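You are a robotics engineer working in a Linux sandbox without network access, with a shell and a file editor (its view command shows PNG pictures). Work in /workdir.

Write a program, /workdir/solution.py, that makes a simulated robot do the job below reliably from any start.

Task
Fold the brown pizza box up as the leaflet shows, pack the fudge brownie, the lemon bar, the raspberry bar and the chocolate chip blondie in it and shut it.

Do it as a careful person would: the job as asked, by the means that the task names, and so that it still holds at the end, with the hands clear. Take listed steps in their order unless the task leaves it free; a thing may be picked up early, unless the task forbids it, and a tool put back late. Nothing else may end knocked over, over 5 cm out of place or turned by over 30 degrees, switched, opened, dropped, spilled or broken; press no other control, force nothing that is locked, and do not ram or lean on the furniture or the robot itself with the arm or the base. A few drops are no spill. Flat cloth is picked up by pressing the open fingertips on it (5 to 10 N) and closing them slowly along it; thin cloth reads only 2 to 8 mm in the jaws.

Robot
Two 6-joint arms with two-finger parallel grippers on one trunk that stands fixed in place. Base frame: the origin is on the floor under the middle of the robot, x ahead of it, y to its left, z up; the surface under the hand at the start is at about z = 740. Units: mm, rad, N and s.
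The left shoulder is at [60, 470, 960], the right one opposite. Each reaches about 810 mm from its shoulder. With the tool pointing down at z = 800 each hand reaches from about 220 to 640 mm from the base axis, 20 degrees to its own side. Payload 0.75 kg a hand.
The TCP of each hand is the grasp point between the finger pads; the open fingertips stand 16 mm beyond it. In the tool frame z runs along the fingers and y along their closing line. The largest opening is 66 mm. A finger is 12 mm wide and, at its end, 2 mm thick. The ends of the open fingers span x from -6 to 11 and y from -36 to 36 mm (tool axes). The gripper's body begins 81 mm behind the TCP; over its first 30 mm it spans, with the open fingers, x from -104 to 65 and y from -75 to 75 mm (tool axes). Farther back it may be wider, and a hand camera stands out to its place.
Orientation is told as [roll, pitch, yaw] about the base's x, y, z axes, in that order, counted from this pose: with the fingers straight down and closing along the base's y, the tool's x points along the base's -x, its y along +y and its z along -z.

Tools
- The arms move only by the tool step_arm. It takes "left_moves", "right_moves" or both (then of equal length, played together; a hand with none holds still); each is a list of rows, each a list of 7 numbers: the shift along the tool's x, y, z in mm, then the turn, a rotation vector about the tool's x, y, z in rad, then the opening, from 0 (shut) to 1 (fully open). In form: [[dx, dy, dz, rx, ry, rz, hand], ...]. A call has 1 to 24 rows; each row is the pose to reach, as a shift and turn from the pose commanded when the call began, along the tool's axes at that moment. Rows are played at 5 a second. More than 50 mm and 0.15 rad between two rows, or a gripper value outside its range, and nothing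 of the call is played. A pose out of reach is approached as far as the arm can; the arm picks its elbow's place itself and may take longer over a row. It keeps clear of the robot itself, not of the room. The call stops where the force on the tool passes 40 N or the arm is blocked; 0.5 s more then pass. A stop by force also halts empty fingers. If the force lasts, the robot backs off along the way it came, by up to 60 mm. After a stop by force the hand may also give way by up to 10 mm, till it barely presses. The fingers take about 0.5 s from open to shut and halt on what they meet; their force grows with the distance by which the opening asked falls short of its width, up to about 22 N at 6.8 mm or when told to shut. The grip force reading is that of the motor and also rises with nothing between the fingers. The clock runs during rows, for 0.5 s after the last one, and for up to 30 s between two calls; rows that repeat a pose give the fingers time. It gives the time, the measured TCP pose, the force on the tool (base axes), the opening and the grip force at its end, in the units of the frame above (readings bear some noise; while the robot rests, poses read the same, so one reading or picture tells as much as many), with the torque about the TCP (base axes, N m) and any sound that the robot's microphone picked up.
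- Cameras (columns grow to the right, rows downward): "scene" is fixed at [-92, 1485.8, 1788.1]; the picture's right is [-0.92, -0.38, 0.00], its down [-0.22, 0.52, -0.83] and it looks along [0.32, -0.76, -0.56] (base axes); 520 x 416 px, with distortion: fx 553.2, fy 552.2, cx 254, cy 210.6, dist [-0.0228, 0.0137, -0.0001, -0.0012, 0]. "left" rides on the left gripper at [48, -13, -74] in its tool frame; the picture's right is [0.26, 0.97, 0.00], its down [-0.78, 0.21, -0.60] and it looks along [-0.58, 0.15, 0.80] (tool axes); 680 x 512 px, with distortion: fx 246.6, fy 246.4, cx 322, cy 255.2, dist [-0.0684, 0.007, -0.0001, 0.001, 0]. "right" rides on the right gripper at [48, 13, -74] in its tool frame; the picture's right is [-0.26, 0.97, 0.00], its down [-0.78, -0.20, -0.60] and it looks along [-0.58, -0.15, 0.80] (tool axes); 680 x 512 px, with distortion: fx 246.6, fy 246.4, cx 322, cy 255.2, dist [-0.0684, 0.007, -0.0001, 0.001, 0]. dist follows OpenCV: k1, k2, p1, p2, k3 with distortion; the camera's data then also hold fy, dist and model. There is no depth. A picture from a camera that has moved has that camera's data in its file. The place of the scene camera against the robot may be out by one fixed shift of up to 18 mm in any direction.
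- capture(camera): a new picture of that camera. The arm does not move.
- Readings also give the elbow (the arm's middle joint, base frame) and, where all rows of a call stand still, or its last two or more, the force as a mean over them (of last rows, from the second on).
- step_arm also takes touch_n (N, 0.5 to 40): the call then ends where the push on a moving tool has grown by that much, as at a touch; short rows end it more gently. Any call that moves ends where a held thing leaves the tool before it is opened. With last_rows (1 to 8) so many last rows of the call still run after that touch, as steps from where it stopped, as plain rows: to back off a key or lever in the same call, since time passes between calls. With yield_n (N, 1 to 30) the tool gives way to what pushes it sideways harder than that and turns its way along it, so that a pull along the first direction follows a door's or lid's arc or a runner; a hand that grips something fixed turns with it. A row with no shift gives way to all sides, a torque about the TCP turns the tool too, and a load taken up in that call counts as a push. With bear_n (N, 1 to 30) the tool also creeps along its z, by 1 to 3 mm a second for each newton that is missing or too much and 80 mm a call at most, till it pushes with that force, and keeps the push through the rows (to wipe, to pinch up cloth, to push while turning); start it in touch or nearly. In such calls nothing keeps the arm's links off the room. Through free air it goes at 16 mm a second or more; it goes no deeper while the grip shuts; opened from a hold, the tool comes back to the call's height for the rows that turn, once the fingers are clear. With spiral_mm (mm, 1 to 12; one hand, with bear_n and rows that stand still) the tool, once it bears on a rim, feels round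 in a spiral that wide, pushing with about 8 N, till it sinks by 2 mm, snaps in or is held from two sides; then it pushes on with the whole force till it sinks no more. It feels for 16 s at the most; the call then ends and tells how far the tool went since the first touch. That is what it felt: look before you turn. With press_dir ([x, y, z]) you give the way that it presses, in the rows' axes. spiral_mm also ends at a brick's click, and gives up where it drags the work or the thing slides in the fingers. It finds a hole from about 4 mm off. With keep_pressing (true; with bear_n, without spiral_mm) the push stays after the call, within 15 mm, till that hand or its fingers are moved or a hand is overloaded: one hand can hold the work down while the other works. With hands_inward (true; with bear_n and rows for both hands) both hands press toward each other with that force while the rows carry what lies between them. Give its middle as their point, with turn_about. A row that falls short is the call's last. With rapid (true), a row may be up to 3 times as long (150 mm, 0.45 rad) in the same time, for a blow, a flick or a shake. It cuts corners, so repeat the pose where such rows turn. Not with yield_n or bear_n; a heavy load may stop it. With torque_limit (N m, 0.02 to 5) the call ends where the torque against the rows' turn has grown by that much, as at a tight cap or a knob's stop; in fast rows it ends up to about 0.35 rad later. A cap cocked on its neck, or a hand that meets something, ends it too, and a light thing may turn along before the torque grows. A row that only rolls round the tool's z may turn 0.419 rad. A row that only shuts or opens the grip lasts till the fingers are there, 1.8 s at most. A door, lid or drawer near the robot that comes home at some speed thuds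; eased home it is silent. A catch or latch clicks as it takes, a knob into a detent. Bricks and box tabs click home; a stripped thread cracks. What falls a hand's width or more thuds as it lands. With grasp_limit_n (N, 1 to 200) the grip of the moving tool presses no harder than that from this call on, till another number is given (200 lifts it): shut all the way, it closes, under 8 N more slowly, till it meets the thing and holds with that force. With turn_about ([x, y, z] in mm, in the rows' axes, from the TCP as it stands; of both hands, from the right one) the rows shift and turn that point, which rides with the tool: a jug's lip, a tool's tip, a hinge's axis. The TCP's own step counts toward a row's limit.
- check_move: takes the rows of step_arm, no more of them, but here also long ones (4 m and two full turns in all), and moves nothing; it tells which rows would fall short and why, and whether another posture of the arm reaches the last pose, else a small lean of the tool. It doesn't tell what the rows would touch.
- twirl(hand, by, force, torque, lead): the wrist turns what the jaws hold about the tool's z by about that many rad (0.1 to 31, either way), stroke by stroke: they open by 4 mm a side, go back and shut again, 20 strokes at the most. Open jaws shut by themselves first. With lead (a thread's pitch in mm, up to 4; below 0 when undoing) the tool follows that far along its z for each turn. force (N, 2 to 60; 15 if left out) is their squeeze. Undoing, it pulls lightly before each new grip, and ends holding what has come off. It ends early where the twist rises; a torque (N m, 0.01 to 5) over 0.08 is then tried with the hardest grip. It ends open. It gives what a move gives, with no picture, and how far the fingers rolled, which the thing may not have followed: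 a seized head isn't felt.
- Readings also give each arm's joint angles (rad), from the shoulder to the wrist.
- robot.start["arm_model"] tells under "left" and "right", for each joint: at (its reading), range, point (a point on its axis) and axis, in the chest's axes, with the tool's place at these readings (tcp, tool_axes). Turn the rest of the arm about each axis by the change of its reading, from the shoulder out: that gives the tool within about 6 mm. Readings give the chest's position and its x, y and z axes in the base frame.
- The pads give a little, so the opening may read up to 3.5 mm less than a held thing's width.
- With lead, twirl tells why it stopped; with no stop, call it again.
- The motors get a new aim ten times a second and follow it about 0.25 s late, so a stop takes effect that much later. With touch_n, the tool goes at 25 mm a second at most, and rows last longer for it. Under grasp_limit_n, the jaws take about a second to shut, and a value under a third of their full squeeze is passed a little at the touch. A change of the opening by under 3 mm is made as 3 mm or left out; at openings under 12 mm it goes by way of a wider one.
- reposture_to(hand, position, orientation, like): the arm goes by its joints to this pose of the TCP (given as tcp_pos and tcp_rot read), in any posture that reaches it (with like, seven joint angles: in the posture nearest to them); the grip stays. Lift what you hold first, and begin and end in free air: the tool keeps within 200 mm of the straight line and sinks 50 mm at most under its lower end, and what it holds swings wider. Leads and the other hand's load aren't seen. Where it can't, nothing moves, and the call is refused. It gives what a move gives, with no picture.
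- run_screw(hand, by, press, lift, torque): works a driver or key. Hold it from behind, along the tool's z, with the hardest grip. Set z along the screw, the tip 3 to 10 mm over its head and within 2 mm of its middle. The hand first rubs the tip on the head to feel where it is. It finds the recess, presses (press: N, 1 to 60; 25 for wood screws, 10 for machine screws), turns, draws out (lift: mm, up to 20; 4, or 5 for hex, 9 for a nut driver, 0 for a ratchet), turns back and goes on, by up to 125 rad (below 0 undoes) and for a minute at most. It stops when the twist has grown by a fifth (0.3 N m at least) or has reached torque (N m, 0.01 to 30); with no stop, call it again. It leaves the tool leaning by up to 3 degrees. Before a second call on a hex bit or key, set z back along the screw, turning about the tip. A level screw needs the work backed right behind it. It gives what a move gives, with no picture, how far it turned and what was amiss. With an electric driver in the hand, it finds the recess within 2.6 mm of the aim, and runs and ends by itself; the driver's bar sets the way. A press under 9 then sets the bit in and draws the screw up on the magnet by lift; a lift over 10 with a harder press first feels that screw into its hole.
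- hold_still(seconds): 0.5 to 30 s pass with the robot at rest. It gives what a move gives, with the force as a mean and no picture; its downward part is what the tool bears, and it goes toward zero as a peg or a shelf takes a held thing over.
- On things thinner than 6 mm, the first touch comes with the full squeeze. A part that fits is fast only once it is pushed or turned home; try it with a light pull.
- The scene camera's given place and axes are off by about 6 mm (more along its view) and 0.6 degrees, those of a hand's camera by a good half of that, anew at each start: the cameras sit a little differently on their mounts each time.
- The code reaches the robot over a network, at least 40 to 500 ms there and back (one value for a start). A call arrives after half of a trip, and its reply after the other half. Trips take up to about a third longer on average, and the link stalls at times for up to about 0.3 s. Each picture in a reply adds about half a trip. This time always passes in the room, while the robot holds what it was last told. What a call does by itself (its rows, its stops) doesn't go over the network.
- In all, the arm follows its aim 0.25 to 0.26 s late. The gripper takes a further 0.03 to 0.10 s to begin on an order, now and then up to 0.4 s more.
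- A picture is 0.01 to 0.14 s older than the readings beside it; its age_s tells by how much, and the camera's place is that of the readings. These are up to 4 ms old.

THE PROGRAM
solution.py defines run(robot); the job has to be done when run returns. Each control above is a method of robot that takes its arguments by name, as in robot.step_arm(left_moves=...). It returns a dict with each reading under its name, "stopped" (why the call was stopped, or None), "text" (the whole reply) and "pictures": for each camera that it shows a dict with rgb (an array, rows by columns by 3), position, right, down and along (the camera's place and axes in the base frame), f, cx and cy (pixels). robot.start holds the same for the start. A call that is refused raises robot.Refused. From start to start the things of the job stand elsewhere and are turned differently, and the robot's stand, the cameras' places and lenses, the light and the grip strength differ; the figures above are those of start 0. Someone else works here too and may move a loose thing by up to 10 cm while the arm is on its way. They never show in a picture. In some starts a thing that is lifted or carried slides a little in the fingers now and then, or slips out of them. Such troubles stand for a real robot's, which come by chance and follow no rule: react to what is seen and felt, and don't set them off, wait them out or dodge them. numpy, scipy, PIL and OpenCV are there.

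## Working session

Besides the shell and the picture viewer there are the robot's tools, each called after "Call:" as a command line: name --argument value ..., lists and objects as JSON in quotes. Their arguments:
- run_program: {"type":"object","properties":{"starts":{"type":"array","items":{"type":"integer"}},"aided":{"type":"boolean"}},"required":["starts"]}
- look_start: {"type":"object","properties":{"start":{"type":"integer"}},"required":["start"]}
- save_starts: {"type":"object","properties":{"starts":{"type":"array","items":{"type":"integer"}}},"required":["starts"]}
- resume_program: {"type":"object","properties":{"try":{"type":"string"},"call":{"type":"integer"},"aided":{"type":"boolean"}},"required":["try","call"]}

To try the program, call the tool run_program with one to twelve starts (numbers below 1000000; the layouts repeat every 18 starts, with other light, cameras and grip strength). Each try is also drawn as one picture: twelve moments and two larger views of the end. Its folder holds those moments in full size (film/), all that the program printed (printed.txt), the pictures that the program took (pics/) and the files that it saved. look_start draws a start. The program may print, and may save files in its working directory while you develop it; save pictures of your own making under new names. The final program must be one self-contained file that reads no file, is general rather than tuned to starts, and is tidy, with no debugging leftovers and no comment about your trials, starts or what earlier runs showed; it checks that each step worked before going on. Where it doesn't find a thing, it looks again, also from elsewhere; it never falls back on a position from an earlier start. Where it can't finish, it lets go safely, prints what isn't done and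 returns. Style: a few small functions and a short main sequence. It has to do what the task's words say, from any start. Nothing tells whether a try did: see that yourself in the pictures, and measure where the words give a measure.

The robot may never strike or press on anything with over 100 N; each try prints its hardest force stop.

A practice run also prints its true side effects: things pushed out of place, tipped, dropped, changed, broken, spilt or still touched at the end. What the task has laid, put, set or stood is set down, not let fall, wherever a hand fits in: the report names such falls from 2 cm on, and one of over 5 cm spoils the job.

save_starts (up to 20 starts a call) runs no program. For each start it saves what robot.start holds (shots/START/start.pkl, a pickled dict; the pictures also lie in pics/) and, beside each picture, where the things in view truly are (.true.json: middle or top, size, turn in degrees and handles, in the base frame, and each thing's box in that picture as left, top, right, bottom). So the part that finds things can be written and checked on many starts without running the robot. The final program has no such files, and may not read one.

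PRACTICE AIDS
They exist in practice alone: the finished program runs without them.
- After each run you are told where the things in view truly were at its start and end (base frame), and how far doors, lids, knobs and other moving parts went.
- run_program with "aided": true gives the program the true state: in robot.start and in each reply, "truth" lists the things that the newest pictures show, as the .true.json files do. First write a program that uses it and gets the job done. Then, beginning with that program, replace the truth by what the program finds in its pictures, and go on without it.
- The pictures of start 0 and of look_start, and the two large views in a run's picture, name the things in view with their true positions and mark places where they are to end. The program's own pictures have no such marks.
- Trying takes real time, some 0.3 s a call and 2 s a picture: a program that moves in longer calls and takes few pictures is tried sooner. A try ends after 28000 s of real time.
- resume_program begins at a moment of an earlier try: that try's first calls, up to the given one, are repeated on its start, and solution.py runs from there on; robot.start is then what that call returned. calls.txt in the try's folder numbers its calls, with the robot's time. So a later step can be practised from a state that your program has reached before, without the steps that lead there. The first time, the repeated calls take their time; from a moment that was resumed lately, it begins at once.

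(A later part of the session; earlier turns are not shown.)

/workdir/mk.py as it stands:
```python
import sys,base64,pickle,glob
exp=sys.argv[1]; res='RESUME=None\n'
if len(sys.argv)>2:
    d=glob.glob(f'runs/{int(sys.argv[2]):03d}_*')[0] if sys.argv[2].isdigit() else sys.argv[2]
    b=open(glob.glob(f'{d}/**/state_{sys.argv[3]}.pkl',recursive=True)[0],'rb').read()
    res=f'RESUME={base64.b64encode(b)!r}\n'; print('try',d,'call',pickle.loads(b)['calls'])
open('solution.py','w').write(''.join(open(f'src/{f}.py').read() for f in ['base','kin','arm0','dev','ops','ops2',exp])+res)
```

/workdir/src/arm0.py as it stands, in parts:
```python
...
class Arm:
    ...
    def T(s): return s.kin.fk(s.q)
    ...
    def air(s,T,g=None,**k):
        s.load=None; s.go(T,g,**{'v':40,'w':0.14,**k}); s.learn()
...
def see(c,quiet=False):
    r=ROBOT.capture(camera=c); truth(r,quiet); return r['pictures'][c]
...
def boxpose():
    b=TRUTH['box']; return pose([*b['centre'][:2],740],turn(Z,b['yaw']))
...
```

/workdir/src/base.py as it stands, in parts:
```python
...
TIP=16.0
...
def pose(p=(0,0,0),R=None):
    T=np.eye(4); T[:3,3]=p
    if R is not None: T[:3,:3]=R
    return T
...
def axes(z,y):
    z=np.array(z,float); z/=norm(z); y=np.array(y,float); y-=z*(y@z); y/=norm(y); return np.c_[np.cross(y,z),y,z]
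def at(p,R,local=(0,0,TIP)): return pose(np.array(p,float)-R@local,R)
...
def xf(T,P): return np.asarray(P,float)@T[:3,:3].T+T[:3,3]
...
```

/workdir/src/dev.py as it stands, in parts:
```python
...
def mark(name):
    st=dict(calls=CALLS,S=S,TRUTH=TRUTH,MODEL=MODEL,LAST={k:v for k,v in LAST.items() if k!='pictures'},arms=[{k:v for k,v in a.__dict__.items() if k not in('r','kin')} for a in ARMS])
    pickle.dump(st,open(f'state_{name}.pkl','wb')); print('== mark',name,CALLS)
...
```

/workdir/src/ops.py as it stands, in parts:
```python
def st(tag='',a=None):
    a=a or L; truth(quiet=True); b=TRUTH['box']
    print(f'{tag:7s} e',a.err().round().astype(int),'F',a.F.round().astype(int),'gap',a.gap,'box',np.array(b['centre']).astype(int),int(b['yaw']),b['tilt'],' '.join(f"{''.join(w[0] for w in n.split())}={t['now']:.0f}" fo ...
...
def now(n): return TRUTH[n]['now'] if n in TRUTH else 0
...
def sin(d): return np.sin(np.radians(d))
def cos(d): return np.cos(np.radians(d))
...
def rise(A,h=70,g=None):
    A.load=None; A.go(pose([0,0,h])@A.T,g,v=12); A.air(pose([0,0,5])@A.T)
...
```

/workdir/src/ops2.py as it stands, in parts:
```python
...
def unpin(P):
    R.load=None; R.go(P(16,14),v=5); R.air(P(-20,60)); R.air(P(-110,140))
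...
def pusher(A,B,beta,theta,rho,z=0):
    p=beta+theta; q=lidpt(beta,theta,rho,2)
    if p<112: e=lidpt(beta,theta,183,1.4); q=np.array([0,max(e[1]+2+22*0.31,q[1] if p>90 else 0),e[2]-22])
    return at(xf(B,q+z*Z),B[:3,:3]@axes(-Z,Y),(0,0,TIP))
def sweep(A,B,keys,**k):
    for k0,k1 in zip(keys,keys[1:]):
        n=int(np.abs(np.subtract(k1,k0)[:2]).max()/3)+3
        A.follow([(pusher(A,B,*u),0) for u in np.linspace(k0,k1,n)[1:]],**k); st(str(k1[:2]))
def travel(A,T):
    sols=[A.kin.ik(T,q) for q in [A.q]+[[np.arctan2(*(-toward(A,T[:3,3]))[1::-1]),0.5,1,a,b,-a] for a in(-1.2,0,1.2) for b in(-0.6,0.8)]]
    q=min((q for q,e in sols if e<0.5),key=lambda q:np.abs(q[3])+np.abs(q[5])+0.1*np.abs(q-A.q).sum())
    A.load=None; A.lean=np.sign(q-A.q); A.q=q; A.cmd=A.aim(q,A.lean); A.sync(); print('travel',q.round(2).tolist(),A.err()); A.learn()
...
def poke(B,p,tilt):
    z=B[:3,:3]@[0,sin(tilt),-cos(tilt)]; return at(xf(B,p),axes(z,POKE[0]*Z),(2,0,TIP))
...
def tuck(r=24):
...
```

```bash
cd /workdir && cat src/ops.py
```

```text
def st(tag='',a=None):
    a=a or L; truth(quiet=True); b=TRUTH['box']
    print(f'{tag:7s} e',a.err().round().astype(int),'F',a.F.round().astype(int),'gap',a.gap,'box',np.array(b['centre']).astype(int),int(b['yaw']),b['tilt'],' '.join(f"{''.join(w[0] for w in n.split())}={t['now']:.0f}" for n,t in TRUTH.items() if 'now' in t and abs(t['now'])>0.7))
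def toward(A,p):
    d=A.kin.point[1]-p; d[2]=0; return d/norm(d)
PITCH=[0]
def frame(A,B,hinge,out,f=None):
    """x out of the box, z up, origin on the table under the hinge; f = side of the outer finger"""
    out=np.array(out,float); H=B@pose(hinge,np.c_[out,np.cross(Z,out),Z])
    f=f or (1 if (H[:3,:3]@axes(-Z,X)[:,0])@toward(A,H[:3,3])>0 else -1)
    def O(x,z,a,gap=66,finger=1): return H@at([x,0,z],turn(-Y,a)@axes(-Z,f*X)@turn(Y,-PITCH[0]),(0,f*finger*gap/2,TIP))
    return O,f
def now(n): return TRUTH[n]['now'] if n in TRUTH else 0
def look(A=None): see((A or L).h,True)
def place(B,x,y,yaw): return pose([x,y,B[2,3]],turn(Z,yaw))
def sin(d): return np.sin(np.radians(d))
def cos(d): return np.cos(np.radians(d))
def tan(d): return np.tan(np.radians(d))
def rise(A,h=70,g=None):
    A.load=None; A.go(pose([0,0,h])@A.T,g,v=12); A.air(pose([0,0,5])@A.T)
def push(A,path,F,point,gain=(0,0,0.7),**k):
    A.load=(F+A.extra,point); A.follow(path,**k); A.extra=A.extra+np.clip(np.array(gain)*(F+A.F),-5,5)
def land(A,O,f,ax,x,g,N,nudge=0):
    a=-4.5
    A.air(O(x+nudge,90,a,g),g=g/66); A.sync(); A.air(O(x+nudge,20,a,g),v=20); A.air(O(x+nudge,6,a,g),v=5)
    if nudge: A.air(O(x+nudge,2,a,g),v=5); A.air(O(x,1.5,a,g),v=3)
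    A.go(O(x,-1,a,g),v=4); A.extra=np.zeros(3); z=-0.5
    push(A,[(O(x,z,a,g),g/66)]*2,-0.6*N*Z,(0,f*20,TIP))
    for i in range(14):
        a+=0.4
        push(A,[(O(x,z,a,g),g/66)]*2,-N*Z,(0,0,TIP)); share=-(A.M@ax)/(0.033*A.F[2])
        if share>0.2 and A.F[2]>0.8*N: break
    return a,z+g*sin(-a)
def pinch(A,B,name,hinge,out,W,N=27,G=6,f=None,th=0,steps=((0,6),(12,9),(24,9),(36,3),(48,2)),nudge=0,bmax=12):
    O,f=frame(A,B,hinge,out,f); o=B[:3,:3]@out; ax=np.cross(o,Z); w=W*cos(th); b=min(66-w-3,bmax); g=min(66,w+b+4)
    a,z=land(A,O,f,ax,w-4 if nudge else g-b,g,N,nudge)
    push(A,[(A.T,0.15)]*7,-N*Z,(0,0,TIP),grasp_limit_n=G)
    x=xf(inv(B@pose(hinge,np.c_[out,np.cross(Z,out),Z]))@A.T,(0,-f*A.gap/2,TIP))[0]; log=[]
    for a2,dx in steps:
        a2=a2 or a; t=np.linspace(0,1,8 if a2!=a else 4)[1:]; d=A.gap
        push(A,[(O(x-dx*u,z,a+(a2-a)*u,d,-1),0.15) for u in t],-N*Z-0.3*N*o,(0,-30*f,TIP)); a=a2; x-=dx
        truth(quiet=True); log.append(f'a{a:.0f}:{now(name):.0f},g{A.gap:.0f},F{A.F@o:.0f}/{A.F[2]:.0f}')
        if A.gap<w-14: break
    A.load=(-5*Z,(0,0,TIP)); A.go(A.T,hold=1)
    rise(A,70,min(1,(A.gap+12)/66)); truth(quiet=True); print('  pinch',*log,'rest',now(name))
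def clamp(A,B,hinge,out,W,th,f=None,beta=None):
    O,f=frame(A,B,hinge,out,f)
    if beta is None: beta=np.clip(42-th,0,25)
    m=90-beta-th; E=np.array([W*cos(th),1.35+W*sin(th)]); u=np.array([sin(beta),cos(beta)]); n=np.array([cos(beta),-sin(beta)])
    s=min((E[1]-2.5)/cos(beta),26*cos(m)+4); gap=min(66,s*tan(m)+2.7/cos(m)+14); P=E-s*u+7*n
    A.air(O(*(P+70*u),-beta,gap),g=gap/66,grasp_limit_n=200); A.air(O(*(P+(s+8)*u),-beta,gap),v=20); A.air(O(*(P+3*u),-beta,gap),v=8); A.go(O(*P,-beta,gap))
    A.go(A.T,g=0)
    r=W-s-2; A.go(O(r*u[0],1.35+r*u[1],-beta,0),v=4,hold=2); st(f'clamp{s:.0f}',A)
    return r,90-beta
def slide(A,B,B2):
    D=B2@inv(B); T=A.T; A.go(D@T,v=15,w=0.05); st('slide',A); return B2
def swing(A,B,hinge,out,r,a,b,f=None):
    O,f=frame(A,B,hinge,out,f)
    A.follow([(O(r*cos(u),1.35+r*sin(u),u-90,0),0) for u in np.linspace(a,b,int(abs(b-a)/5)+2)[1:]]); st(f'sw{b}',A)
def dwell(n):
    for i in range(n): ROBOT.hold_still(seconds=30)
def let_go(A,g=0.35):
    A.go(A.T,g=g,hold=1); A.air(A.T@pose([0,0,-60])); st('free',A)
def fold(name,hinge,out,W=53,to=None,to2=None,top=137,wait=2):
    for i in range(8):
        O,f=frame(L,boxpose(),hinge,out); L.air(O(10,90,0,0),g=1)
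        look(); th=now(name); B=boxpose()
        if th>18: break
        pinch(L,B,name,hinge,out,W,th=th)
    r,u=clamp(L,B,hinge,out,W,th)
    swing(L,B,hinge,out,r,u,90)
    if to: B=slide(L,B,place(B,*to))
    swing(L,B,hinge,out,r,90,top); dwell(wait); swing(L,B,hinge,out,r,top,90)
    if to2: B=slide(L,B,place(B,*to2))
    let_go(L); look()
def ear(A,name,sx,sy,N=13,p=(15,31),wait=1,tilt=5):
    c=xf(boxpose(),[sx*60,sy*80,0]); A.air(at(c+[0,0,130],A.T[:3,:3] if A.T[2,2]<-0.9 else axes(-Z,Y)),g=1); look(); B=boxpose()
    u=-sx*X; v=-sy*Y; P=np.array([sx*91.4,sy*93.3,2.7])+p[0]*u+p[1]*v
    d=lambda g: u*cos(g)+v*sin(g)
    f=1 if (B[:3,:3]@axes(-Z,d(-90))[:,0])@toward(A,xf(B,P))>0 else -1
    def O(g,gap,z=0): return B@at(P+z*Z,turn(np.cross(d(g),Z),tilt)@axes(-Z,f*d(g)),(0,-f*gap/2,TIP))
    A.air(O(-132,66,100),g=1,grasp_limit_n=200); A.sync(); A.air(O(-132,66,62)); A.air(O(-132,66,8),v=12); st('over')
    A.go(O(-132,66,-1),v=4); A.extra=np.zeros(3); pt=(0,-20*f,TIP)
    for i in range(2): push(A,[(O(-132,66,-0.5),1)]*2,-N*Z,pt)
    keys=[(-132,66),(-110,60),(-85,45),(-65,28),(-48,14),(-43,4)]
    def seg(k0,k1): push(A,[(O(a,b,-0.5),b/66) for a,b in np.linspace(k0,k1,6)[1:]],-N*Z,pt)
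    for k0,k1 in zip(keys,keys[1:]): seg(k0,k1)
    st('in'); dwell(wait)
    keys=[(-43,A.gap+3),(-60,26),(-85,46),(-120,60)]
    for k0,k1 in zip(keys,keys[1:]): seg(k0,k1)
    st('open'); rise(A,80); st('free')
def chain(psi,up,r):
    """point r along the inner wall, in the frame of the front crease (x outward, z up), and that wall's angle"""
    e=lambda d: np.array([cos(d),sin(d)])
    return np.array([0,1.35])+53.2*e(psi)+6.6*e(psi+up/4)+r*e(psi+up)
def front(A):
    out=-Y; hinge=[0,-153,0]; name='inner wall'; up=lambda: now('inner wall')+now('wall top')
    for i in range(8):
        O,f=frame(A,boxpose(),hinge,out); A.air(O(10,110,0,0),g=1); look(); B=boxpose(); print('  upper',now('wall top'),now('inner wall'),now('front wall'))
        if up()>22: break
        pinch(A,B,name,[0,-156.3,0],out,52.3,th=up(),steps=((0,6),(12,9),(24,7),(33,3),(40,2)))
    PITCH[0]=15; r,u=clamp(A,B,[0,-156.3,0],out,52.3,up(),beta=12); mark('fc')
    swing(A,B,[0,-156.3,0],out,r,u,90); B=slide(A,B,place(B,400,205,-3))
    O,f=frame(A,B,[0,-96.5,0],out)
    A.follow([(O(*chain(0,b,r),b-90,0),0) for b in np.linspace(90,150,13)[1:]]); st('150'); dwell(1)
    p=chain(0,150,r+3)+[0.7,1.2]
    A.go(O(*p,60,18),g=18/66,hold=1); st('loose'); PITCH[0]=0
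    A.go(O(*p,30,24),g=24/66); A.go(O(*p,5,30),g=30/66); st('upright')
    q=chain(0,180,r+3); A.extra=np.zeros(3)
    A.go(O(q[0],9,5,30),v=3); st('down')
    for i in range(2): push(A,[(O(q[0],8,5,30),30/66)]*3,-18*Z,(0,f*15,TIP))
    st('flat'); dwell(1); A.load=None
    A.go(O(*p,5,30),v=4); A.go(O(75,45,0,66),g=1,v=6); rise(A,60); look(); st('rest')
def front2(A):
    out=-Y
    for i in range(4):
        O,f=frame(A,boxpose(),[0,-96.5,0],out); A.air(O(30,130,0,0),g=1); look(); B=boxpose(); st('look'); psi=now('front wall')
        if psi>42: break
        w=53.2*cos(psi)+max(0,6.6*cos(psi+now('wall top')))+1.35
        pinch(A,B,'front wall',[0,-96.5,0],out,w,nudge=12 if w>54 else 0,bmax=22,steps=((0,4),(12,6),(24,4),(36,2),(48,2)))
def roll(A,gap=62):
    B=boxpose(); O,f=frame(A,B,[0,-96.5,0],-Y); psi,up=now('front wall'),now('inner wall')+now('wall top')
    p=chain(psi,up,44)+[0,2]
    A.air(O(*(p+[0,50]),0,gap,-1),g=gap/66,grasp_limit_n=200); A.sync(); A.air(O(*(p+[0,12]),0,gap,-1),v=10); k0=(psi,up)
    for k1 in [(psi,up+1),(64,up+10),(74,up+22),(86,135)]:
        A.follow([(O(*(chain(a,b,44)+[0,2]),0,gap,-1),gap/66) for a,b in np.linspace(k0,k1,6)[1:]]); st(f'{k1}'); k0=k1
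    x,z=chain(*k0,44)+[0,2]
    for g,zz in ((45,25),(30,18),(18,12),(0,10)):
        A.go(O(6,zz,0,max(g,9),1),g=g/66,v=3,hold=1); st(f'g{g}'); print([l for l in LAST['text'].split('\n') if 'sound' in l or 'click' in l])
    A.go(A.T,g=0,hold=5); st('hold'); look()
    A.go(A.T,g=0.5,hold=2); st('open'); rise(A,90); look(); st('free')
def drag(A,B2,point=(0,10),N=14):
    c=xf(boxpose(),[*point,0]); O,f=frame(A,boxpose(),[point[0],point[1],0],-Y); A.air(O(33,130,0),g=1); look(); B=boxpose()
    O,f=frame(A,B,[point[0],point[1],2.7],-Y); ax=np.cross(B[:3,:3]@-Y,Z)
    a,z=land(A,O,f,ax,33,66,N); D=B2@inv(B); d=(B2-B)[:3,3]; T=O(33,-0.5,a)
    p=A.line(D@T,v=10,w=0.04,A=T)
    for i in range(0,len(p),5): push(A,p[i:i+5],-N*Z+0.4*N*d/norm(d),(0,0,TIP)); st('drag')
    A.load=(-4*Z,(0,0,TIP)); A.go(A.T,hold=1); rise(A,80)
def raise_front(A,N=25,G=6):
    out=-Y; hinge=[0,-96.5,0]
    O,f=frame(A,boxpose(),hinge,out); A.air(O(30,130,0,0),g=1); look(); B=boxpose(); st('look'); psi=now('front wall')
    w=53.2*cos(psi)+max(0,6.6*cos(psi+now('wall top')))+1.35
    O,f=frame(A,B,hinge,out); o=B[:3,:3]@out; ax=np.cross(o,Z)
    a,z=land(A,O,f,ax,w-4,66,N,12)
    x=w-4-66; k0=(a,66,0)
    for k1 in [(a,60,4),(14,54,9),(26,46,12),(38,39,13)]:
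        push(A,[(O(x-dx,z,a,g,-1),g/66) for a,g,dx in np.linspace(k0,k1,7)[1:]],-N*Z-0.3*N*o,(0,-30*f,TIP),grasp_limit_n=G); k0=k1; st(f'{k1[0]:.0f}')
    look(); dwell(1); st('dwell')
    push(A,[(O(x-dx,z,a,g,-1),g/66) for a,g,dx in np.linspace(k0,(30,66,13),5)[1:]],-0.5*N*Z,(0,-30*f,TIP)); st('open')
    A.load=None; A.go(A.T@pose([0,0,-30]),v=6); st('back'); A.air(A.T@pose([0,0,-70]),v=10); st('free')
```

```bash
cd /workdir && cat src/ops2.py src/e9.py
```

```text
HOME=np.array([405.,200.])
def stroke(A,name,hinge,out,W,th,peak,w=None,wait=0,N=26,G=6,a_end=None,axial=False,last=None):
    B=boxpose(); O,f=frame(A,B,hinge,out); o=B[:3,:3]@out; ax=np.cross(o,Z); H=B@pose(hinge,np.c_[out,np.cross(Z,out),Z])
    nudge=12 if w else 0; w=w or W*cos(th)+1.35*sin(th); b=min(66-w-3,W-3 if th>12 else 12,8 if nudge else 99); g=min(66,w+b+4); phi=180-peak
    a_end=a_end or (35 if b>45 else 40 if b>30 else 46)
    g_end=(b*sin(phi)+1.35*(1-cos(phi)))/sin(a_end+phi) if peak>90+a_end else (b-W*cos(phi))*cos(a_end)+W*sin(phi)*sin(a_end)+1
    a,z=land(A,O,f,ax,w-4 if nudge else g-b,g,N if th<40 else 18,nudge); log=[]; pt=(0,-30*f,TIP); shift=0
    x=xf(inv(H)@A.T,(0,-f*g/2,TIP))[0]
    def note(): truth(quiet=True); log.append(f'a{a:.0f}:{now(name):.0f},g{A.gap:.0f},F{A.F@o:.0f}/{A.F[2]:.0f}')
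    folded=th>40
    if not folded:
        push(A,[(A.T,max(g_end,w+b-14)/66)]*7,-N*Z,(0,0,TIP),grasp_limit_n=G); x=xf(inv(H)@A.T,(0,-f*A.gap/2,TIP))[0]; g0=A.gap
        for a2,dx in ((a,6),(12,9),(24,8),(36,3),(a_end,2)):
            t=np.linspace(0,1,8 if a2!=a else 4)[1:]; d=A.gap
            push(A,[(O(x-dx*u,z,a+(a2-a)*u,d,-1),max(g_end,d-14)/66) for u in t],-N*Z-0.3*N*o,pt); a=a2; x-=dx; shift+=dx; note()
            if A.gap<g0-11: folded=True; break
    if folded:
        k0=np.array([a,A.gap]); k1=np.array([a_end,g_end]); km=np.array([max(a,0.8*a_end),0.75*k0[1]+0.25*g_end])
        for k in (km,(km+k1)/2,k1):
            push(A,[(O(x,z,u,d,-1),d/66) for u,d in np.linspace(k0,k,7)[1:]],-20*Z,pt,grasp_limit_n=14); k0=k; a=k[0]; note()
        if last:
            push(A,[(O(x,z,u,d,-1),d/66) for u,d in np.linspace((a,A.gap),last,9)[1:]],-22*Z,pt); a=last[0]
            push(A,[(O(x,z,a,A.gap,-1),max(last[1]-6,0)/66)]*3,-22*Z,pt,grasp_limit_n=10); note(); st('last')
        if wait: ROBOT.hold_still(seconds=wait)
    k0=np.array([a,A.gap]); k1=np.array([25 if folded else min(a,36),66])
    A.extra[:]=0; push(A,[(O(x,z,u,d,-1),d/66) for u,d in np.linspace(k0,k1,10 if folded else 4)[1:]],-10*Z,pt); a=k1[0]; note()
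    back=np.r_[HOME-B[:2,3],0]+shift*o; back*=min(1,50/norm(back))
    if norm(back)>8: push(A,A.line(pose(back)@A.T,v=7),-12*Z+5*back/norm(back),pt)
    A.load=(-3*Z,pt); A.go(A.T,hold=1); A.load=None
    if axial: A.go(A.T@pose([0,0,-30]),v=8); A.air(A.T@pose([0,0,-70]),v=14)
    else: rise(A,75)
    print('  stroke',f'b{b:.0f}',*log); st('rest')
def over(A,hinge,out):
    O,f=frame(A,boxpose(),hinge,out); A.air(O(10,115,0,0),g=1); look()
def crease(A,name,hinge,out,W,goal,peak,wait=25,extra=lambda:0):
    for i in range(7):
        over(A,hinge,out); th=now(name)+extra()
        if th>goal: return
        stroke(A,name,hinge,out,W,th,peak,wait=wait if th>40 or peak<145 else 0)
def front3(A):
    hinge=[0,-96.5,0]
    for i in range(4):
        over(A,[0,-115,0],-Y); psi=now('front wall')
        if psi>48: return
        if i==3 or i>1 and psi<5: raise RuntimeError('front')
        w=53.2*cos(psi)+max(0,6.6*cos(psi+now('wall top')))+1.35
        stroke(A,'front wall',hinge,-Y,60,psi,94,w=w,wait=25,a_end=46 if psi<15 else 38,axial=psi>15)
def square(A,sx,to=None):
    hinge=[sx*91.4,0,0]; out=sx*X; over(A,hinge,out); B=boxpose(); O,f=frame(A,B,hinge,out)
    A.air(O(4,70,0,0),g=50/66); A.air(O(4,24,0,0),v=12)
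    A.go(O(-2,24,5,0),g=0,hold=5,grasp_limit_n=8); A.go(O(-2,23,5,0),hold=1); st('square')
    if to: slide(A,B,place(B,*to))
    A.go(A.T,g=0.4,hold=1); rise(A,70)
def roll(A,r=41,x0=48):
    hinge=[x0,-96.5,0]
    O,f=frame(A,boxpose(),hinge,-Y); A.air(O(20,160,0,0),g=1,grasp_limit_n=200); look(); st('look')
    B=boxpose(); O,f=frame(A,B,hinge,-Y); psi,up=now('front wall'),now('inner wall')+now('wall top')
    p=chain(psi,up,r+2); n=np.array([sin(psi+up),-cos(psi+up)]); a=-20
    A.air(O(*(p+12*n+[0,35]),a,62,-1),g=62/66); A.sync(); A.air(O(*(p+8*n),a,62,-1),v=10)
    k0=(*(p+8*n),a,62); pt=(0,-24*f,TIP)
    keys=[(*(p+n),a,62),(2,77,a,62),(-13,70,a,60),(-28,63,a,49),(-41,57,-15,46),(-52,48,-6,42),(-47,38,0,37),(-41,31,0,30),(-34,24,0,23),(-27,17,0,16),(-21,12,0,9)]
    for i,k1 in enumerate(keys):
        if i and k1[1]>keys[0][1]-3: continue
        A.load=(-(0,0,1,1,2,2,2,3,3,3,3)[i]*Z,pt)
        A.follow([(O(x,z,a,g,-1),g/66) for x,z,a,g in np.linspace(k0,k1,6)[1:]]); k0=k1; st(f'{k1[1]:.0f}')
        if A.F[2]>22: raise RuntimeError('blocked')
    A.go(A.T,g=0,hold=5); st('hold')
def lean(A,p,tilt,yaw=None,local=(0,0,TIP)):
    d=-toward(A,p) if yaw is None else np.array([cos(yaw),sin(yaw),0]); z=d*sin(tilt)-Z*cos(tilt)
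    return at(p,axes(z,np.cross(Z,d)),local)
def seat(yaw=62):
    look(); B=boxpose(); P=lambda y,z: lean(R,xf(B,[-68,-96.5+y,z]),60,yaw=TRUTH["box"]["yaw"]+yaw,local=(11,0,TIP))
    R.air(P(-60,170),g=0); R.sync(); R.air(P(-20,90)); R.air(P(20,72),v=12); st('near',R); see('right',True); see('scene',True)
    L.go(L.T,g=0,hold=3,grasp_limit_n=10)
    R.go(P(20,55),v=3); R.extra=np.zeros(3); st('touch',R)
    for N in (10,18,24,29,33):
        for i in range(2): push(R,[(P(20,55),0)]*3,-N*Z,(15,0,0))
        st(f'N{N}',R)
        if now('wall top')>80: break
    R.load=None; R.go(P(20,75),v=4); R.air(P(-60,170)); st('R off')
    L.load=None; L.go(L.T,g=1,hold=2); st('open'); rise(L,90); look(); st('free')
def carry(A,to):
    hinge=[-91.4,20,0]; over(A,hinge,-X); B=boxpose(); O,f=frame(A,B,hinge,-X)
    A.air(O(0,70,0,0),g=40/66); A.air(O(0,28,0,0),v=12); A.go(A.T,g=0,hold=4,grasp_limit_n=10)
    slide(A,B,place(B,*to)); A.go(A.T,g=0.5,hold=1); rise(A,70)
def lidpt(beta,theta,rho,off=0,x=0):
    p=beta+theta; return np.array([x,96.7+53*cos(beta)+rho*cos(p)+off*sin(p),1.35+53*sin(beta)+rho*sin(p)-off*cos(p)])
def pin(point,N=15,turn_by=-24,tilt=64):
    B=boxpose(); p=xf(B,point); d=-toward(R,p); yaw=np.degrees(np.arctan2(d[1],d[0]))+turn_by; d=np.array([cos(yaw),sin(yaw),0])
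    P=lambda s,z: lean(R,p+s*d+z*Z,tilt,yaw=yaw,local=(11,0,TIP))
    travel(R,P(-20,90)); R.air(P(0,45),g=0); R.air(P(16,14),v=20); R.go(P(16,-2),v=3); R.extra=np.zeros(3)
    for i in range(2): push(R,[(P(16,-4),0)]*3,-N*Z,(15,0,0))
    st('pin',R); return P
def unpin(P):
    R.load=None; R.go(P(16,14),v=5); R.air(P(-20,60)); R.air(P(-110,140))
def sweep_ear(A,sx,sy,start,peak=155,wait=25):
    B=boxpose(); c=np.array([sx*91.4,sy*93.3,0]); Rt=lean(A,xf(B,c),5)[:3,:3]
    P=lambda a,z: at(xf(B,c+42*(sy*Y*cos(a)-sx*X*sin(a))+z*Z),Rt,(2,0,TIP))
    A.air(P(start-30,100),g=0,grasp_limit_n=200); A.sync(); A.air(P(start-30,32),v=15)
    A.follow([(P(a,32),0) for a in np.arange(start-30,peak-13,6)]+[(P(peak-14,32),0)]*2); st('in'); ROBOT.hold_still(seconds=wait)
    A.follow([(P(a,32),0) for a in np.arange(peak-14,60,-10)]); rise(A,70); st('free')
def lift_lid(A,top=72,rho=90):
    h=[-85.6,149.7+rho,0]; over(A,h,-X); B=boxpose(); O,f=frame(A,B,h,-X); th=now('lid')
    A.air(O(0,70,0,0),g=40/66); A.sync(); A.air(O(0,22,0,0),v=12); A.go(A.T,g=0,hold=5,grasp_limit_n=8); T=A.T
    def at_angle(b): return pose(xf(B,lidpt(b,0,rho,-29))-xf(B,lidpt(0,0,rho,-29)))@T
    H=lambda b: about(xf(at_angle(b),(0,0,8)),B[:3,0],b*0.5)@at_angle(b)
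    for a,b in ((0,30),(30,top),(top,42)):
        A.follow([(H(u),0) for u in np.linspace(a,b,10)[1:]]); st(f'lift{b}')
        if b==top: ROBOT.hold_still(seconds=10)
    A.go(A.T,g=0.4,hold=1); A.air(A.T@pose([0,0,-70]),v=15); st('free')
def pusher(A,B,beta,theta,rho,z=0):
    p=beta+theta; q=lidpt(beta,theta,rho,2)
    if p<112: e=lidpt(beta,theta,183,1.4); q=np.array([0,max(e[1]+2+22*0.31,q[1] if p>90 else 0),e[2]-22])
    return at(xf(B,q+z*Z),B[:3,:3]@axes(-Z,Y),(0,0,TIP))
def sweep(A,B,keys,**k):
    for k0,k1 in zip(keys,keys[1:]):
        n=int(np.abs(np.subtract(k1,k0)[:2]).max()/3)+3
        A.follow([(pusher(A,B,*u),0) for u in np.linspace(k0,k1,n)[1:]],**k); st(str(k1[:2]))
def travel(A,T):
    sols=[A.kin.ik(T,q) for q in [A.q]+[[np.arctan2(*(-toward(A,T[:3,3]))[1::-1]),0.5,1,a,b,-a] for a in(-1.2,0,1.2) for b in(-0.6,0.8)]]
    q=min((q for q,e in sols if e<0.5),key=lambda q:np.abs(q[3])+np.abs(q[5])+0.1*np.abs(q-A.q).sum())
    A.load=None; A.lean=np.sign(q-A.q); A.q=q; A.cmd=A.aim(q,A.lean); A.sync(); print('travel',q.round(2).tolist(),A.err()); A.learn()
def flappt(beta,theta,flap,r,x=0):
    p=beta+theta+flap; return lidpt(beta,theta,182.1,0,x)+[0,r*cos(p)+2.5*sin(p),r*sin(p)-2.5*cos(p)]
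def poke(B,p,tilt):
    z=B[:3,:3]@[0,sin(tilt),-cos(tilt)]; return at(xf(B,p),axes(z,POKE[0]*Z),(2,0,TIP))
POKE=[1]
def tuck(r=24):
    look(); B=boxpose(); b,t,f=now('back wall'),now('lid'),now('lid flap')
    back=lambda y,z: at(xf(B,[0,y,z]),B[:3,:3]@axes(-Z,Y),(0,0,TIP))
    L.air(back(190,max(L.T[2,3]-756,250))); L.air(back(150,120)); L.air(back(135,34),v=20)
    travel(R,poke(B,flappt(b,t,f,r)+[0,-10,40],50)); R.air(poke(B,flappt(b,t,f,r)+[0,0,6],50),v=10); st('near',R)
    keys=[(b,t,f,50,135),(b,t+8,f+3,50,125),(86,62,f+8,56,110),(90,66,78,62,104),(90,70,100,62,102),(90,75,100,62,102),(90,80,99,62,102)]
    for k0,k1 in zip(keys,keys[1:]):
        ks=np.linspace(k0,k1,7)[1:]
        play({R:[(poke(B,flappt(*k[:3],r),k[3]),0) for k in ks],L:[(back(k[4],34),0) for k in ks]}); st(str(k1[:3]),R)
    see('scene',True); mark('t1')
    R.go(poke(B,[0,-108,66],62),v=5); st('let',R); R.air(poke(B,[0,-108,112],62),v=15); R.air(poke(B,[0,-72,108],62),v=15)
    for z in (80,66,57,53): R.go(poke(B,[0,-72,z],62),v=4); st(f'z{z}',R)
    ROBOT.hold_still(seconds=10); R.air(poke(B,[0,-90,120],62),v=8); st('up',R); L.air(back(130,34),v=8); rise(L,120); st('free')
    ROBOT.hold_still(seconds=30); see('scene',True); st('later')
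def main():
    global HOME
    HOME=np.array([440.,160])
    crease(L,'lid flap',[0,331.8,0],Y,45.8,45,112,wait=0)
    carry(L,(420,170,-3)); look(); P=pin([-91.4,-30,53])
    sweep_ear(L,1,1,81,wait=10); sweep_ear(L,-1,1,69,peak=148,wait=10)
    lift_lid(L); mark('l1')
    B=boxpose(); b,t=now('back wall'),now('lid'); T=pusher(L,B,b,t,160)
    L.air(pose([0,0,300+740-L.T[2,3]])@L.T); travel(L,pose([0,45,120])@T); L.air(pose([0,45,0])@T,g=0,v=15,grasp_limit_n=200); st('behind')
    sweep(L,B,[(b,t,160),(60,t+4,160),(80,t+5,160),(90,10,160)]); unpin(P)
    travel(R,poke(B,[0,-130,90],58)); R.air(poke(B,[0,-101,32],58),v=10)
    sweep(L,B,[(90,10,160),(90,45,160),(90,72,150)]); ROBOT.hold_still(seconds=10)
    sweep(L,B,[(90,72,150),(85,45,150)]); rise(L,70); R.air(poke(B,[0,-170,100],58),v=15); st('free'); mark('l2')
    tuck()
```

```bash
cd /workdir && cat > src/e9.py <<'EOF'
def main():
    T0=R.T; p0=xf(T0,(11,0,TIP)); d=T0[:3,2].copy(); d[2]=0; d/=norm(d)
    P=lambda s,z: at(p0+(s-16)*d+(z+4)*Z,T0[:3,:3],(11,0,TIP))
    B=boxpose(); b,t=now('back wall'),now('lid'); T=pusher(L,B,b,t,160)
    L.air(pose([0,0,300+740-L.T[2,3]])@L.T); travel(L,pose([0,45,120])@T); L.air(pose([0,45,0])@T,g=0,v=15,grasp_limit_n=200); st('behind')
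    sweep(L,B,[(b,t,160),(60,t+4,160),(80,t+5,160),(90,10,160),(90,38,160)]); see('scene',True); st('pushed'); ROBOT.hold_still(seconds=10)
    sweep(L,B,[(90,38,160),(80,15,160),(50,10,160)]); see('scene',True); st('released')
    unpin(P); see('scene',True); st('unpinned'); B=boxpose()
    travel(R,poke(B,[0,-130,90],58)); R.air(poke(B,[0,-101,32],58),v=10); mark('l15')
    sweep(L,B,[(50,10,160),(80,15,160),(90,45,160),(90,72,150)]); see('scene',True); st('72'); ROBOT.hold_still(seconds=10)
    sweep(L,B,[(90,72,150),(85,45,150)]); rise(L,70); R.air(poke(B,[0,-170,100],58),v=15); see('scene',True); st('free'); mark('l2')
    tuck()
EOF
python mk.py e9 72 l1
```

```text
try runs/072_start0 call 999
```

Call:
resume_program --try "runs/072_start0" --call 999 --aided true

```text
start 0: the program crashed; ended at 2180 s after 32 calls; force stops 1, the hardest at 46 N; side effects: shoe basket was pushed out of place; bake box flap is still touched; picture: runs/073_start0/film.png
truly, at the start (base frame, mm): brown pizza box middle [458.0, 199.0, 741.0], turned 17.0 degrees; fudge brownie middle [595.0, -283.0, 754.0], turned 74.0 degrees; brown pizza box inside top [457.0, 201.0, 743.0], turned 17.0 degrees; lemon bar middle [619.0, -213.0, 754.0], turned 72.0 degrees; raspberry bar middle [491.0, -247.0, 754.0], turned 70.0 degrees; chocolate chip blondie middle [515.0, -177.0, 754.0], turned 68.0 degrees; brown pizza box left front ear middle [380.0, 48.0, 741.0], turned to -0.0 degrees (shut 90.0, open 0.0); brown pizza box left side middle [345.0, 165.0, 741.0], turned to 0.0 degrees (shut 90.0, open 0.0); brown pizza box front wall middle [493.0, 81.0, 741.0], turned to -0.0 degrees (shut 90.0, open 0.0); brown pizza box left back ear middle [309.0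, 282.0, 741.0], turned to 0.0 degrees (shut 90.0, open 0.0); brown pizza box wall top middle [502.0, 52.0, 741.0], turned to -0.0 degrees (shut 90.0, open 0.0); brown pizza box inner wall middle [510.0, 24.0, 741.0], turned to -0.0 degrees (shut 90.0, open 0.0); air vent middle [360.0, -395.0, 751.0], turned -90.0 degrees; bottle collar middle [450.0, -395.0, 752.0], turned -90.0 degrees; small baking sheet middle [555.0, -230.0, 746.0], turned 71.0 degrees; brown pizza box back wall middle [422.0, 317.0, 741.0], turned to -0.0 degrees (shut 90.0, open 0.0)
truly, at the end (base frame, mm): brown pizza box middle [427.0, 164.0, 742.0], turned -4.0 degrees; fudge brownie middle [595.0, -283.0, 754.0], turned 74.0 degrees; brown pizza box inside top [427.0, 166.0, 743.0], turned -4.0 degrees; lemon bar middle [619.0, -213.0, 754.0], turned 72.0 degrees; raspberry bar middle [491.0, -247.0, 754.0], turned 70.0 degrees; chocolate chip blondie middle [515.0, -177.0, 754.0], turned 68.0 degrees; brown pizza box lid middle [435.0, 290.0, 830.0], turned to 105.3 degrees (shut 90.0, open 0.0); brown pizza box right lid wing middle [517.0, 263.0, 828.0], turned to 98.9 degrees (shut 90.0, open 0.0); brown pizza box lid flap middle [432.0, 243.0, 918.0], turned to 73.9 degrees (shut 90.0, open 0.0); brown pizza box left lid wing middle [350.0, 274.0, 828.0], turned to 99.3 degrees (shut 90.0, open 0.0); brown pizza box wall top middle [421.0, 71.0, 794.0], turned to 92.8 degrees (shut 90.0, open 0.0); brown pizza box back wall middle [435.0, 287.0, 741.0], turned to -0.0 degrees (shut 90.0, open 0.0); brown pizza box front wall middle [421.0, 68.0, 768.0], turned to 89.5 degrees (shut 90.0, open 0.0); brown pizza box inner wall middle [421.0, 75.0, 768.0], turned to 86.4 degrees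 (shut 90.0, open 0.0); brown pizza box right back ear middle [498.0, 238.0, 768.0], turned to 120.3 degrees (shut 90.0, open 0.0); brown pizza box left back ear middle [367.0, 247.0, 767.0], turned to 120.7 degrees (shut 90.0, open 0.0)
truly, parts that move: brown pizza box left front ear turns from 90 (shut) to 0 (open) degrees: -0 at the start, -0 to -0 on the way, -0 at the end; brown pizza box left side turns from 90 (shut) to 0 (open) degrees: 0 at the start, 0 to 91.5 on the way, 91.4 at the end; brown pizza box front wall turns from 90 (shut) to 0 (open) degrees: -0 at the start, -0 to 89.5 on the way, 89.5 at the end; brown pizza box left back ear turns from 90 (shut) to 0 (open) degrees: 0 at the start, 0 to 159.9 on the way, 120.7 at the end; brown pizza box wall top turns from 90 (shut) to 0 (open) degrees: -0 at the start, -0 to 93 on the way, 92.8 at the end; brown pizza box inner wall turns from 90 (shut) to 0 (open) degrees: -0 at the start, -0 to 86.4 on the way, 86.4 at the end; brown pizza box back wall turns from 90 (shut) to 0 (open) degrees: -0 at the start, -0.1 to 90.6 on the way, -0 at the end; brown pizza box left lid wing turns from 90 (shut) to 0 (open) degrees: 91.8 at the start, 89.2 to 99.3 on the way, 99.3 at the end
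91 fw=90 lbe=96 wt=93 iw=86 bw=72 rs=91 llw=90 rbe=94 rfe=90 rlw=90 l=26 lf=59
(50, 10) e [-2  1 -1] F [ 2 -1  2] gap 0.0 box [423 171 741] -4 0 lfe=90 ls=91 fw=90 lbe=96 wt=93 iw=86 bw=44 rs=91 llw=90 rbe=94 rfe=90 rlw=90 l=18 lf=59
released e [-2  1 -1] F [ 2 -1  2] gap 0.0 box [423 171 741] -4 0 lfe=90 ls=91 fw=90 lbe=96 wt=93 iw=86 bw=44 rs=91 llw=90 rbe=94 rfe=90 rlw=90 l=18 lf=59
unpinned e [-3  2 -3] F [0 0 2] gap 0.0 box [421 167 741] -4 0 lfe=90 ls=91 fw=90 lbe=96 wt=93 iw=86 bw=42 rs=91 llw=90 rbe=94 rfe=90 rlw=90 l=17 lf=59
travel [0.76, 0.74, 1.56, 1.6, 0.61, -0.48] [-0.9  2.3  6.7]
== mark l15 1017
(80, 15) e [-1  1 -2] F [-4  2 -1] gap 0.0 box [421 168 741] -4 0 lfe=90 ls=91 fw=90 lbe=96 wt=93 iw=86 bw=73 rs=91 llw=90 rbe=94 rfe=90 rlw=90 l=24 lf=59
(90, 45) e [-1  2 -1] F [-3  4  0] gap 0.0 box [421 169 742] -4 0 lfe=90 ls=91 fw=90 lbe=96 wt=93 iw=86 bw=91 rs=91 llw=90 rbe=94 rfe=90 rlw=90 l=44 lf=59
(90, 72) e [-1  2 -1] F [-1  0  2] gap 0.0 box [422 169 741] -4 0 lfe=90 ls=91 fw=90 lbe=96 wt=93 iw=86 bw=91 rs=91 llw=90 rbe=94 rfe=90 rlw=90 l=72 lf=59
72      e [-1  2 -1] F [-1  0  2] gap 0.0 box [422 169 741] -4 0 lfe=90 ls=91 fw=90 lbe=96 wt=93 iw=86 bw=91 rs=91 llw=90 rbe=94 rfe=90 rlw=90 l=72 lf=59
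(85, 45) e [ 0  1 -2] F [ 4 -4  0] gap 0.0 box [422 170 741] -4 0 lfe=90 ls=91 fw=90 lbe=96 wt=93 iw=86 bw=77 rs=91 llw=90 rbe=94 rfe=90 rlw=90 l=56 lf=59
free    e [0 0 1] F [ 1 -1 -1] gap 0.0 box [422 170 741] -4 0 lfe=90 ls=91 fw=90 lbe=96 wt=93 iw=86 bw=77 rs=91 llw=90 rbe=92 rfe=90 rlw=90 l=41 lf=59
== mark l2 1027
   ! ['stopped in row 5 (left hand): the force on the tool passed its limit at 46 N (the readings are from after the stop); the commanded pose is now the measured one']
Traceback (most recent call last):
  File "solution.py", line 158, in run
    main()
    ~~~~^^
  File "solution.py", line 461, in main
    tuck()
    ~~~~^^
  File "solution.py", line 440, in tuck
    travel(R,poke(B,flappt(b,t,f,r)+[0,-10,40],50)); R.air(poke(B,flappt(b,t,f,r)+[0,0,6],50),v=10); st('near',R)
    ~~~~~~^^^^^^^^^^^^^^^^^^^^^^^^^^^^^^^^^^^^^^^^^
  File "solution.py", line 429, in travel
    q=min((q for q,e in sols if e<0.5),key=lambda q:np.abs(q[3])+np.abs(q[5])+0.1*np.abs(q-A.q).sum())
ValueError: min() iterable argument is empty
```

```bash
cd /workdir && python - <<'EOF'
s=open('src/ops2.py').read()
s=s.replace("back=lambda y,z: at(xf(B,[0,y,z]),B[:3,:3]@axes(-Z,Y),(0,0,TIP))","back=lambda y,z: at(xf(B,[0,y,z]),B[:3,:3]@axes([0,-sin(32),-cos(32)],Y),(0,0,TIP))")
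s=s.replace("L.air(back(190,max(L.T[2,3]-756,250))); L.air(back(150,120)); L.air(back(135,34),v=20)","L.air(back(130,250)); L.air(back(135,120)); L.air(back(125,34),v=20); st('behind')")
s=s.replace("keys=[(b,t,f,50,135),(b,t+8,f+3,50,125),","keys=[(b,t,f,50,125),(b,t+8,f+3,50,118),")
open('src/ops2.py','w').write(s)
EOF
cat > src/e9.py <<'EOF'
def main():
    tuck()
EOF
python mk.py e9 73 l2
```

```text
try runs/073_start0 call 1027
```

Call:
resume_program --try "runs/073_start0" --call 1027 --aided true

```text
start 0: the program crashed; ended at 2180 s after 4 calls; force stops 0; side effects: shoe basket was pushed out of place; bake box front is still touched; bake box flap is still touched; picture: runs/074_start0/film.png
truly, at the start (base frame, mm): brown pizza box middle [458.0, 199.0, 741.0], turned 17.0 degrees; fudge brownie middle [595.0, -283.0, 754.0], turned 74.0 degrees; brown pizza box inside top [457.0, 201.0, 743.0], turned 17.0 degrees; lemon bar middle [619.0, -213.0, 754.0], turned 72.0 degrees; raspberry bar middle [491.0, -247.0, 754.0], turned 70.0 degrees; chocolate chip blondie middle [515.0, -177.0, 754.0], turned 68.0 degrees; brown pizza box left front ear middle [380.0, 48.0, 741.0], turned to -0.0 degrees (shut 90.0, open 0.0); brown pizza box left side middle [345.0, 165.0, 741.0], turned to 0.0 degrees (shut 90.0, open 0.0); brown pizza box front wall middle [493.0, 81.0, 741.0], turned to -0.0 degrees (shut 90.0, open 0.0); brown pizza box left back ear middle [309.0, 282.0, 741.0], turned to 0.0 degrees (shut 90.0, open 0.0); brown pizza box wall top middle [502.0, 52.0, 741.0], turned to -0.0 degrees (shut 90.0, open 0.0); brown pizza box inner wall middle [510.0, 24.0, 741.0], turned to -0.0 degrees (shut 90.0, open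 0.0); air vent middle [360.0, -395.0, 751.0], turned -90.0 degrees; bottle collar middle [450.0, -395.0, 752.0], turned -90.0 degrees; small baking sheet middle [555.0, -230.0, 746.0], turned 71.0 degrees; brown pizza box back wall middle [422.0, 317.0, 741.0], turned to -0.0 degrees (shut 90.0, open 0.0)
truly, at the end (base frame, mm): brown pizza box middle [406.0, 85.0, 786.0], turned -6.0 degrees; fudge brownie middle [595.0, -283.0, 754.0], turned 74.0 degrees; brown pizza box inside top [406.0, 88.0, 786.0], turned -6.0 degrees; lemon bar middle [619.0, -213.0, 754.0], turned 72.0 degrees; raspberry bar middle [491.0, -247.0, 754.0], turned 70.0 degrees; chocolate chip blondie middle [515.0, -177.0, 754.0], turned 68.0 degrees; brown pizza box lid middle [428.0, 310.0, 771.0], turned to 18.6 degrees (shut 90.0, open 0.0); brown pizza box front wall middle [398.0, 12.0, 854.0], turned to 89.5 degrees (shut 90.0, open 0.0); brown pizza box inner wall middle [399.0, 18.0, 850.0], turned to 86.4 degrees (shut 90.0, open 0.0); brown pizza box wall top middle [400.0, 27.0, 876.0], turned to 92.8 degrees (shut 90.0, open 0.0); brown pizza box lid flap middle [436.0, 382.0, 817.0], turned to 112.4 degrees (shut 90.0, open 0.0); brown pizza box right lid wing middle [515.0, 298.0, 792.0], turned to 90.1 degrees (shut 90.0, open 0.0); brown pizza box left lid wing middle [341.0, 315.0, 792.0], turned to 89.8 degrees (shut 90.0, open 0.0); brown pizza box back wall middle [417.0, 197.0, 741.0], turned to 27.2 degrees (shut 90.0, open 0.0); brown pizza box right back ear middle [477.0, 172.0, 767.0], turned to 92.4 degrees (shut 90.0, open 0.0); brown pizza box right side middle [498.0, 88.0, 809.0], turned to 90.8 degrees (shut 90.0, open 0.0)
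truly, parts that move: brown pizza box left front ear turns from 90 (shut) to 0 (open) degrees: -0 at the start, -0 to -0 on the way, -0 at the end; brown pizza box left side turns from 90 (shut) to 0 (open) degrees: 0 at the start, 0 to 91.4 on the way, 91.4 at the end; brown pizza box front wall turns from 90 (shut) to 0 (open) degrees: -0 at the start, -0 to 89.5 on the way, 89.5 at the end; brown pizza box left back ear turns from 90 (shut) to 0 (open) degrees: 0 at the start, 0 to 95.6 on the way, 94.5 at the end; brown pizza box wall top turns from 90 (shut) to 0 (open) degrees: -0 at the start, -0 to 92.9 on the way, 92.8 at the end; brown pizza box inner wall turns from 90 (shut) to 0 (open) degrees: -0 at the start, -0 to 86.4 on the way, 86.4 at the end; brown pizza box back wall turns from 90 (shut) to 0 (open) degrees: -0 at the start, -0 to 90.6 on the way, 27.2 at the end; brown pizza box left lid wing turns from 90 (shut) to 0 (open) degrees: 89.6 at the start, 89.6 to 89.8 on the way, 89.8 at the end
behind  e [0 0 0] F [0 2 3] gap 0.0 box [406  85 786] -6 27 lfe=90 ls=91 fw=90 lbe=96 wt=93 iw=86 bw=27 rs=91 llw=90 rbe=92 rfe=90 rlw=90 l=19 lf=112
Traceback (most recent call last):
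  File "solution.py", line 158, in run
    main()
    ~~~~^^
  File "solution.py", line 451, in main
    tuck()
    ~~~~^^
  File "solution.py", line 440, in tuck
    travel(R,poke(B,flappt(b,t,f,r)+[0,-10,40],50)); R.air(poke(B,flappt(b,t,f,r)+[0,0,6],50),v=10); st('near',R)
    ~~~~~~^^^^^^^^^^^^^^^^^^^^^^^^^^^^^^^^^^^^^^^^^
  File "solution.py", line 429, in travel
    q=min((q for q,e in sols if e<0.5),key=lambda q:np.abs(q[3])+np.abs(q[5])+0.1*np.abs(q-A.q).sum())
ValueError: min() iterable argument is empty
```

View /workdir/runs/074_start0/film.png

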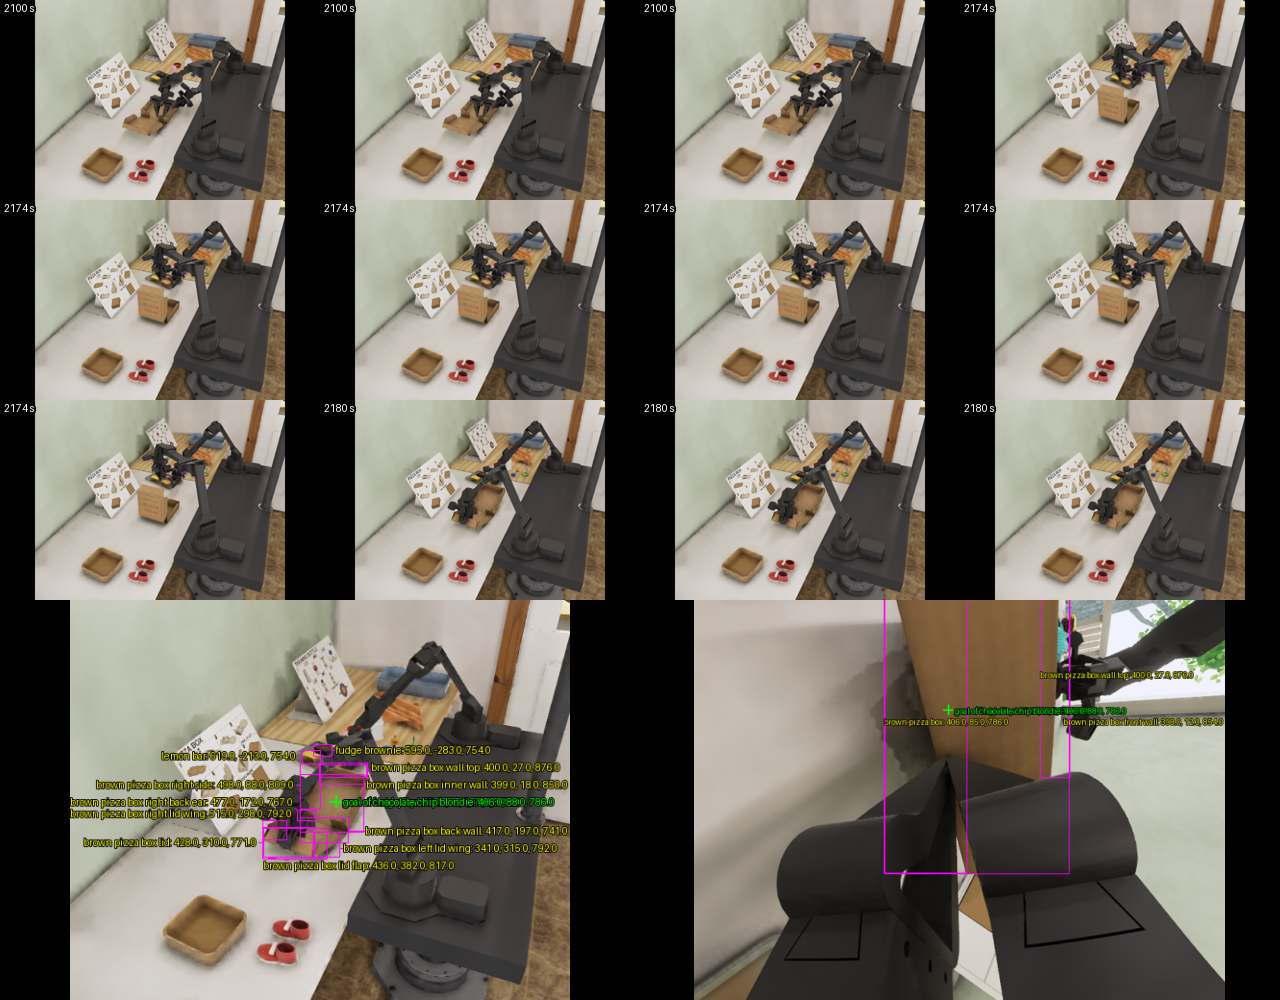

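```bash
cd /workdir && cat last.py; ls runs/073_start0/pics runs/074_start0/pics runs/074_start0/film; tail -8 runs/074_start0/calls.txt | cut -c1-250
```

```text
import sys,glob,os
from tools import *
d=sorted(glob.glob('runs/*'),key=os.path.getmtime)[-1]
a=sys.argv[1:]
if a and a[0].startswith('runs/'): d=a.pop(0)
print(d)
if not a or a[0]!='q': print(open(d+'/printed.txt').read()[-9000:])
else: a.pop(0)
f=[x for x in sorted(glob.glob(d+'/pics/*.png')) if not os.path.basename(x).startswith('000')]
if a: f=eval('f['+a[0]+']')
print([os.path.basename(x)[:-4] for x in f])
if f: sheet(f,'v/a.png',2 if len(f)<=4 else 3 if len(f)<=9 else 4,1.0 if len(f)<=2 else 0.9 if len(f)<=4 else 0.66 if len(f)<=9 else 0.5)
runs/073_start0/pics:
1080_scene.json
1080_scene.png
1084_scene.json
1084_scene.png
1088_scene.json
1088_scene.png
1094_scene.json
1094_scene.png
1100_scene.json
1100_scene.png
1101_left.json
1101_left.png

runs/074_start0/film:
00_2100s.png
01_2100s.png
02_2100s.png
03_2174s.png
04_2174s.png
05_2174s.png
06_2174s.png
07_2174s.png
08_2174s.png
09_2180s.png
10_2180s.png
11_2180s.png

runs/074_start0/pics:
1102_scene.json
1102_scene.png
1103_left.json
1103_left.png
1024 2171.0 s step_arm
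1025 2171.9 s step_arm
1026 2174.1 s step_arm
1027 2174.3 s capture
1028 2174.7 s capture
1029 2176.4 s step_arm
1030 2178.0 s step_arm
1031 2179.7 s step_arm
```

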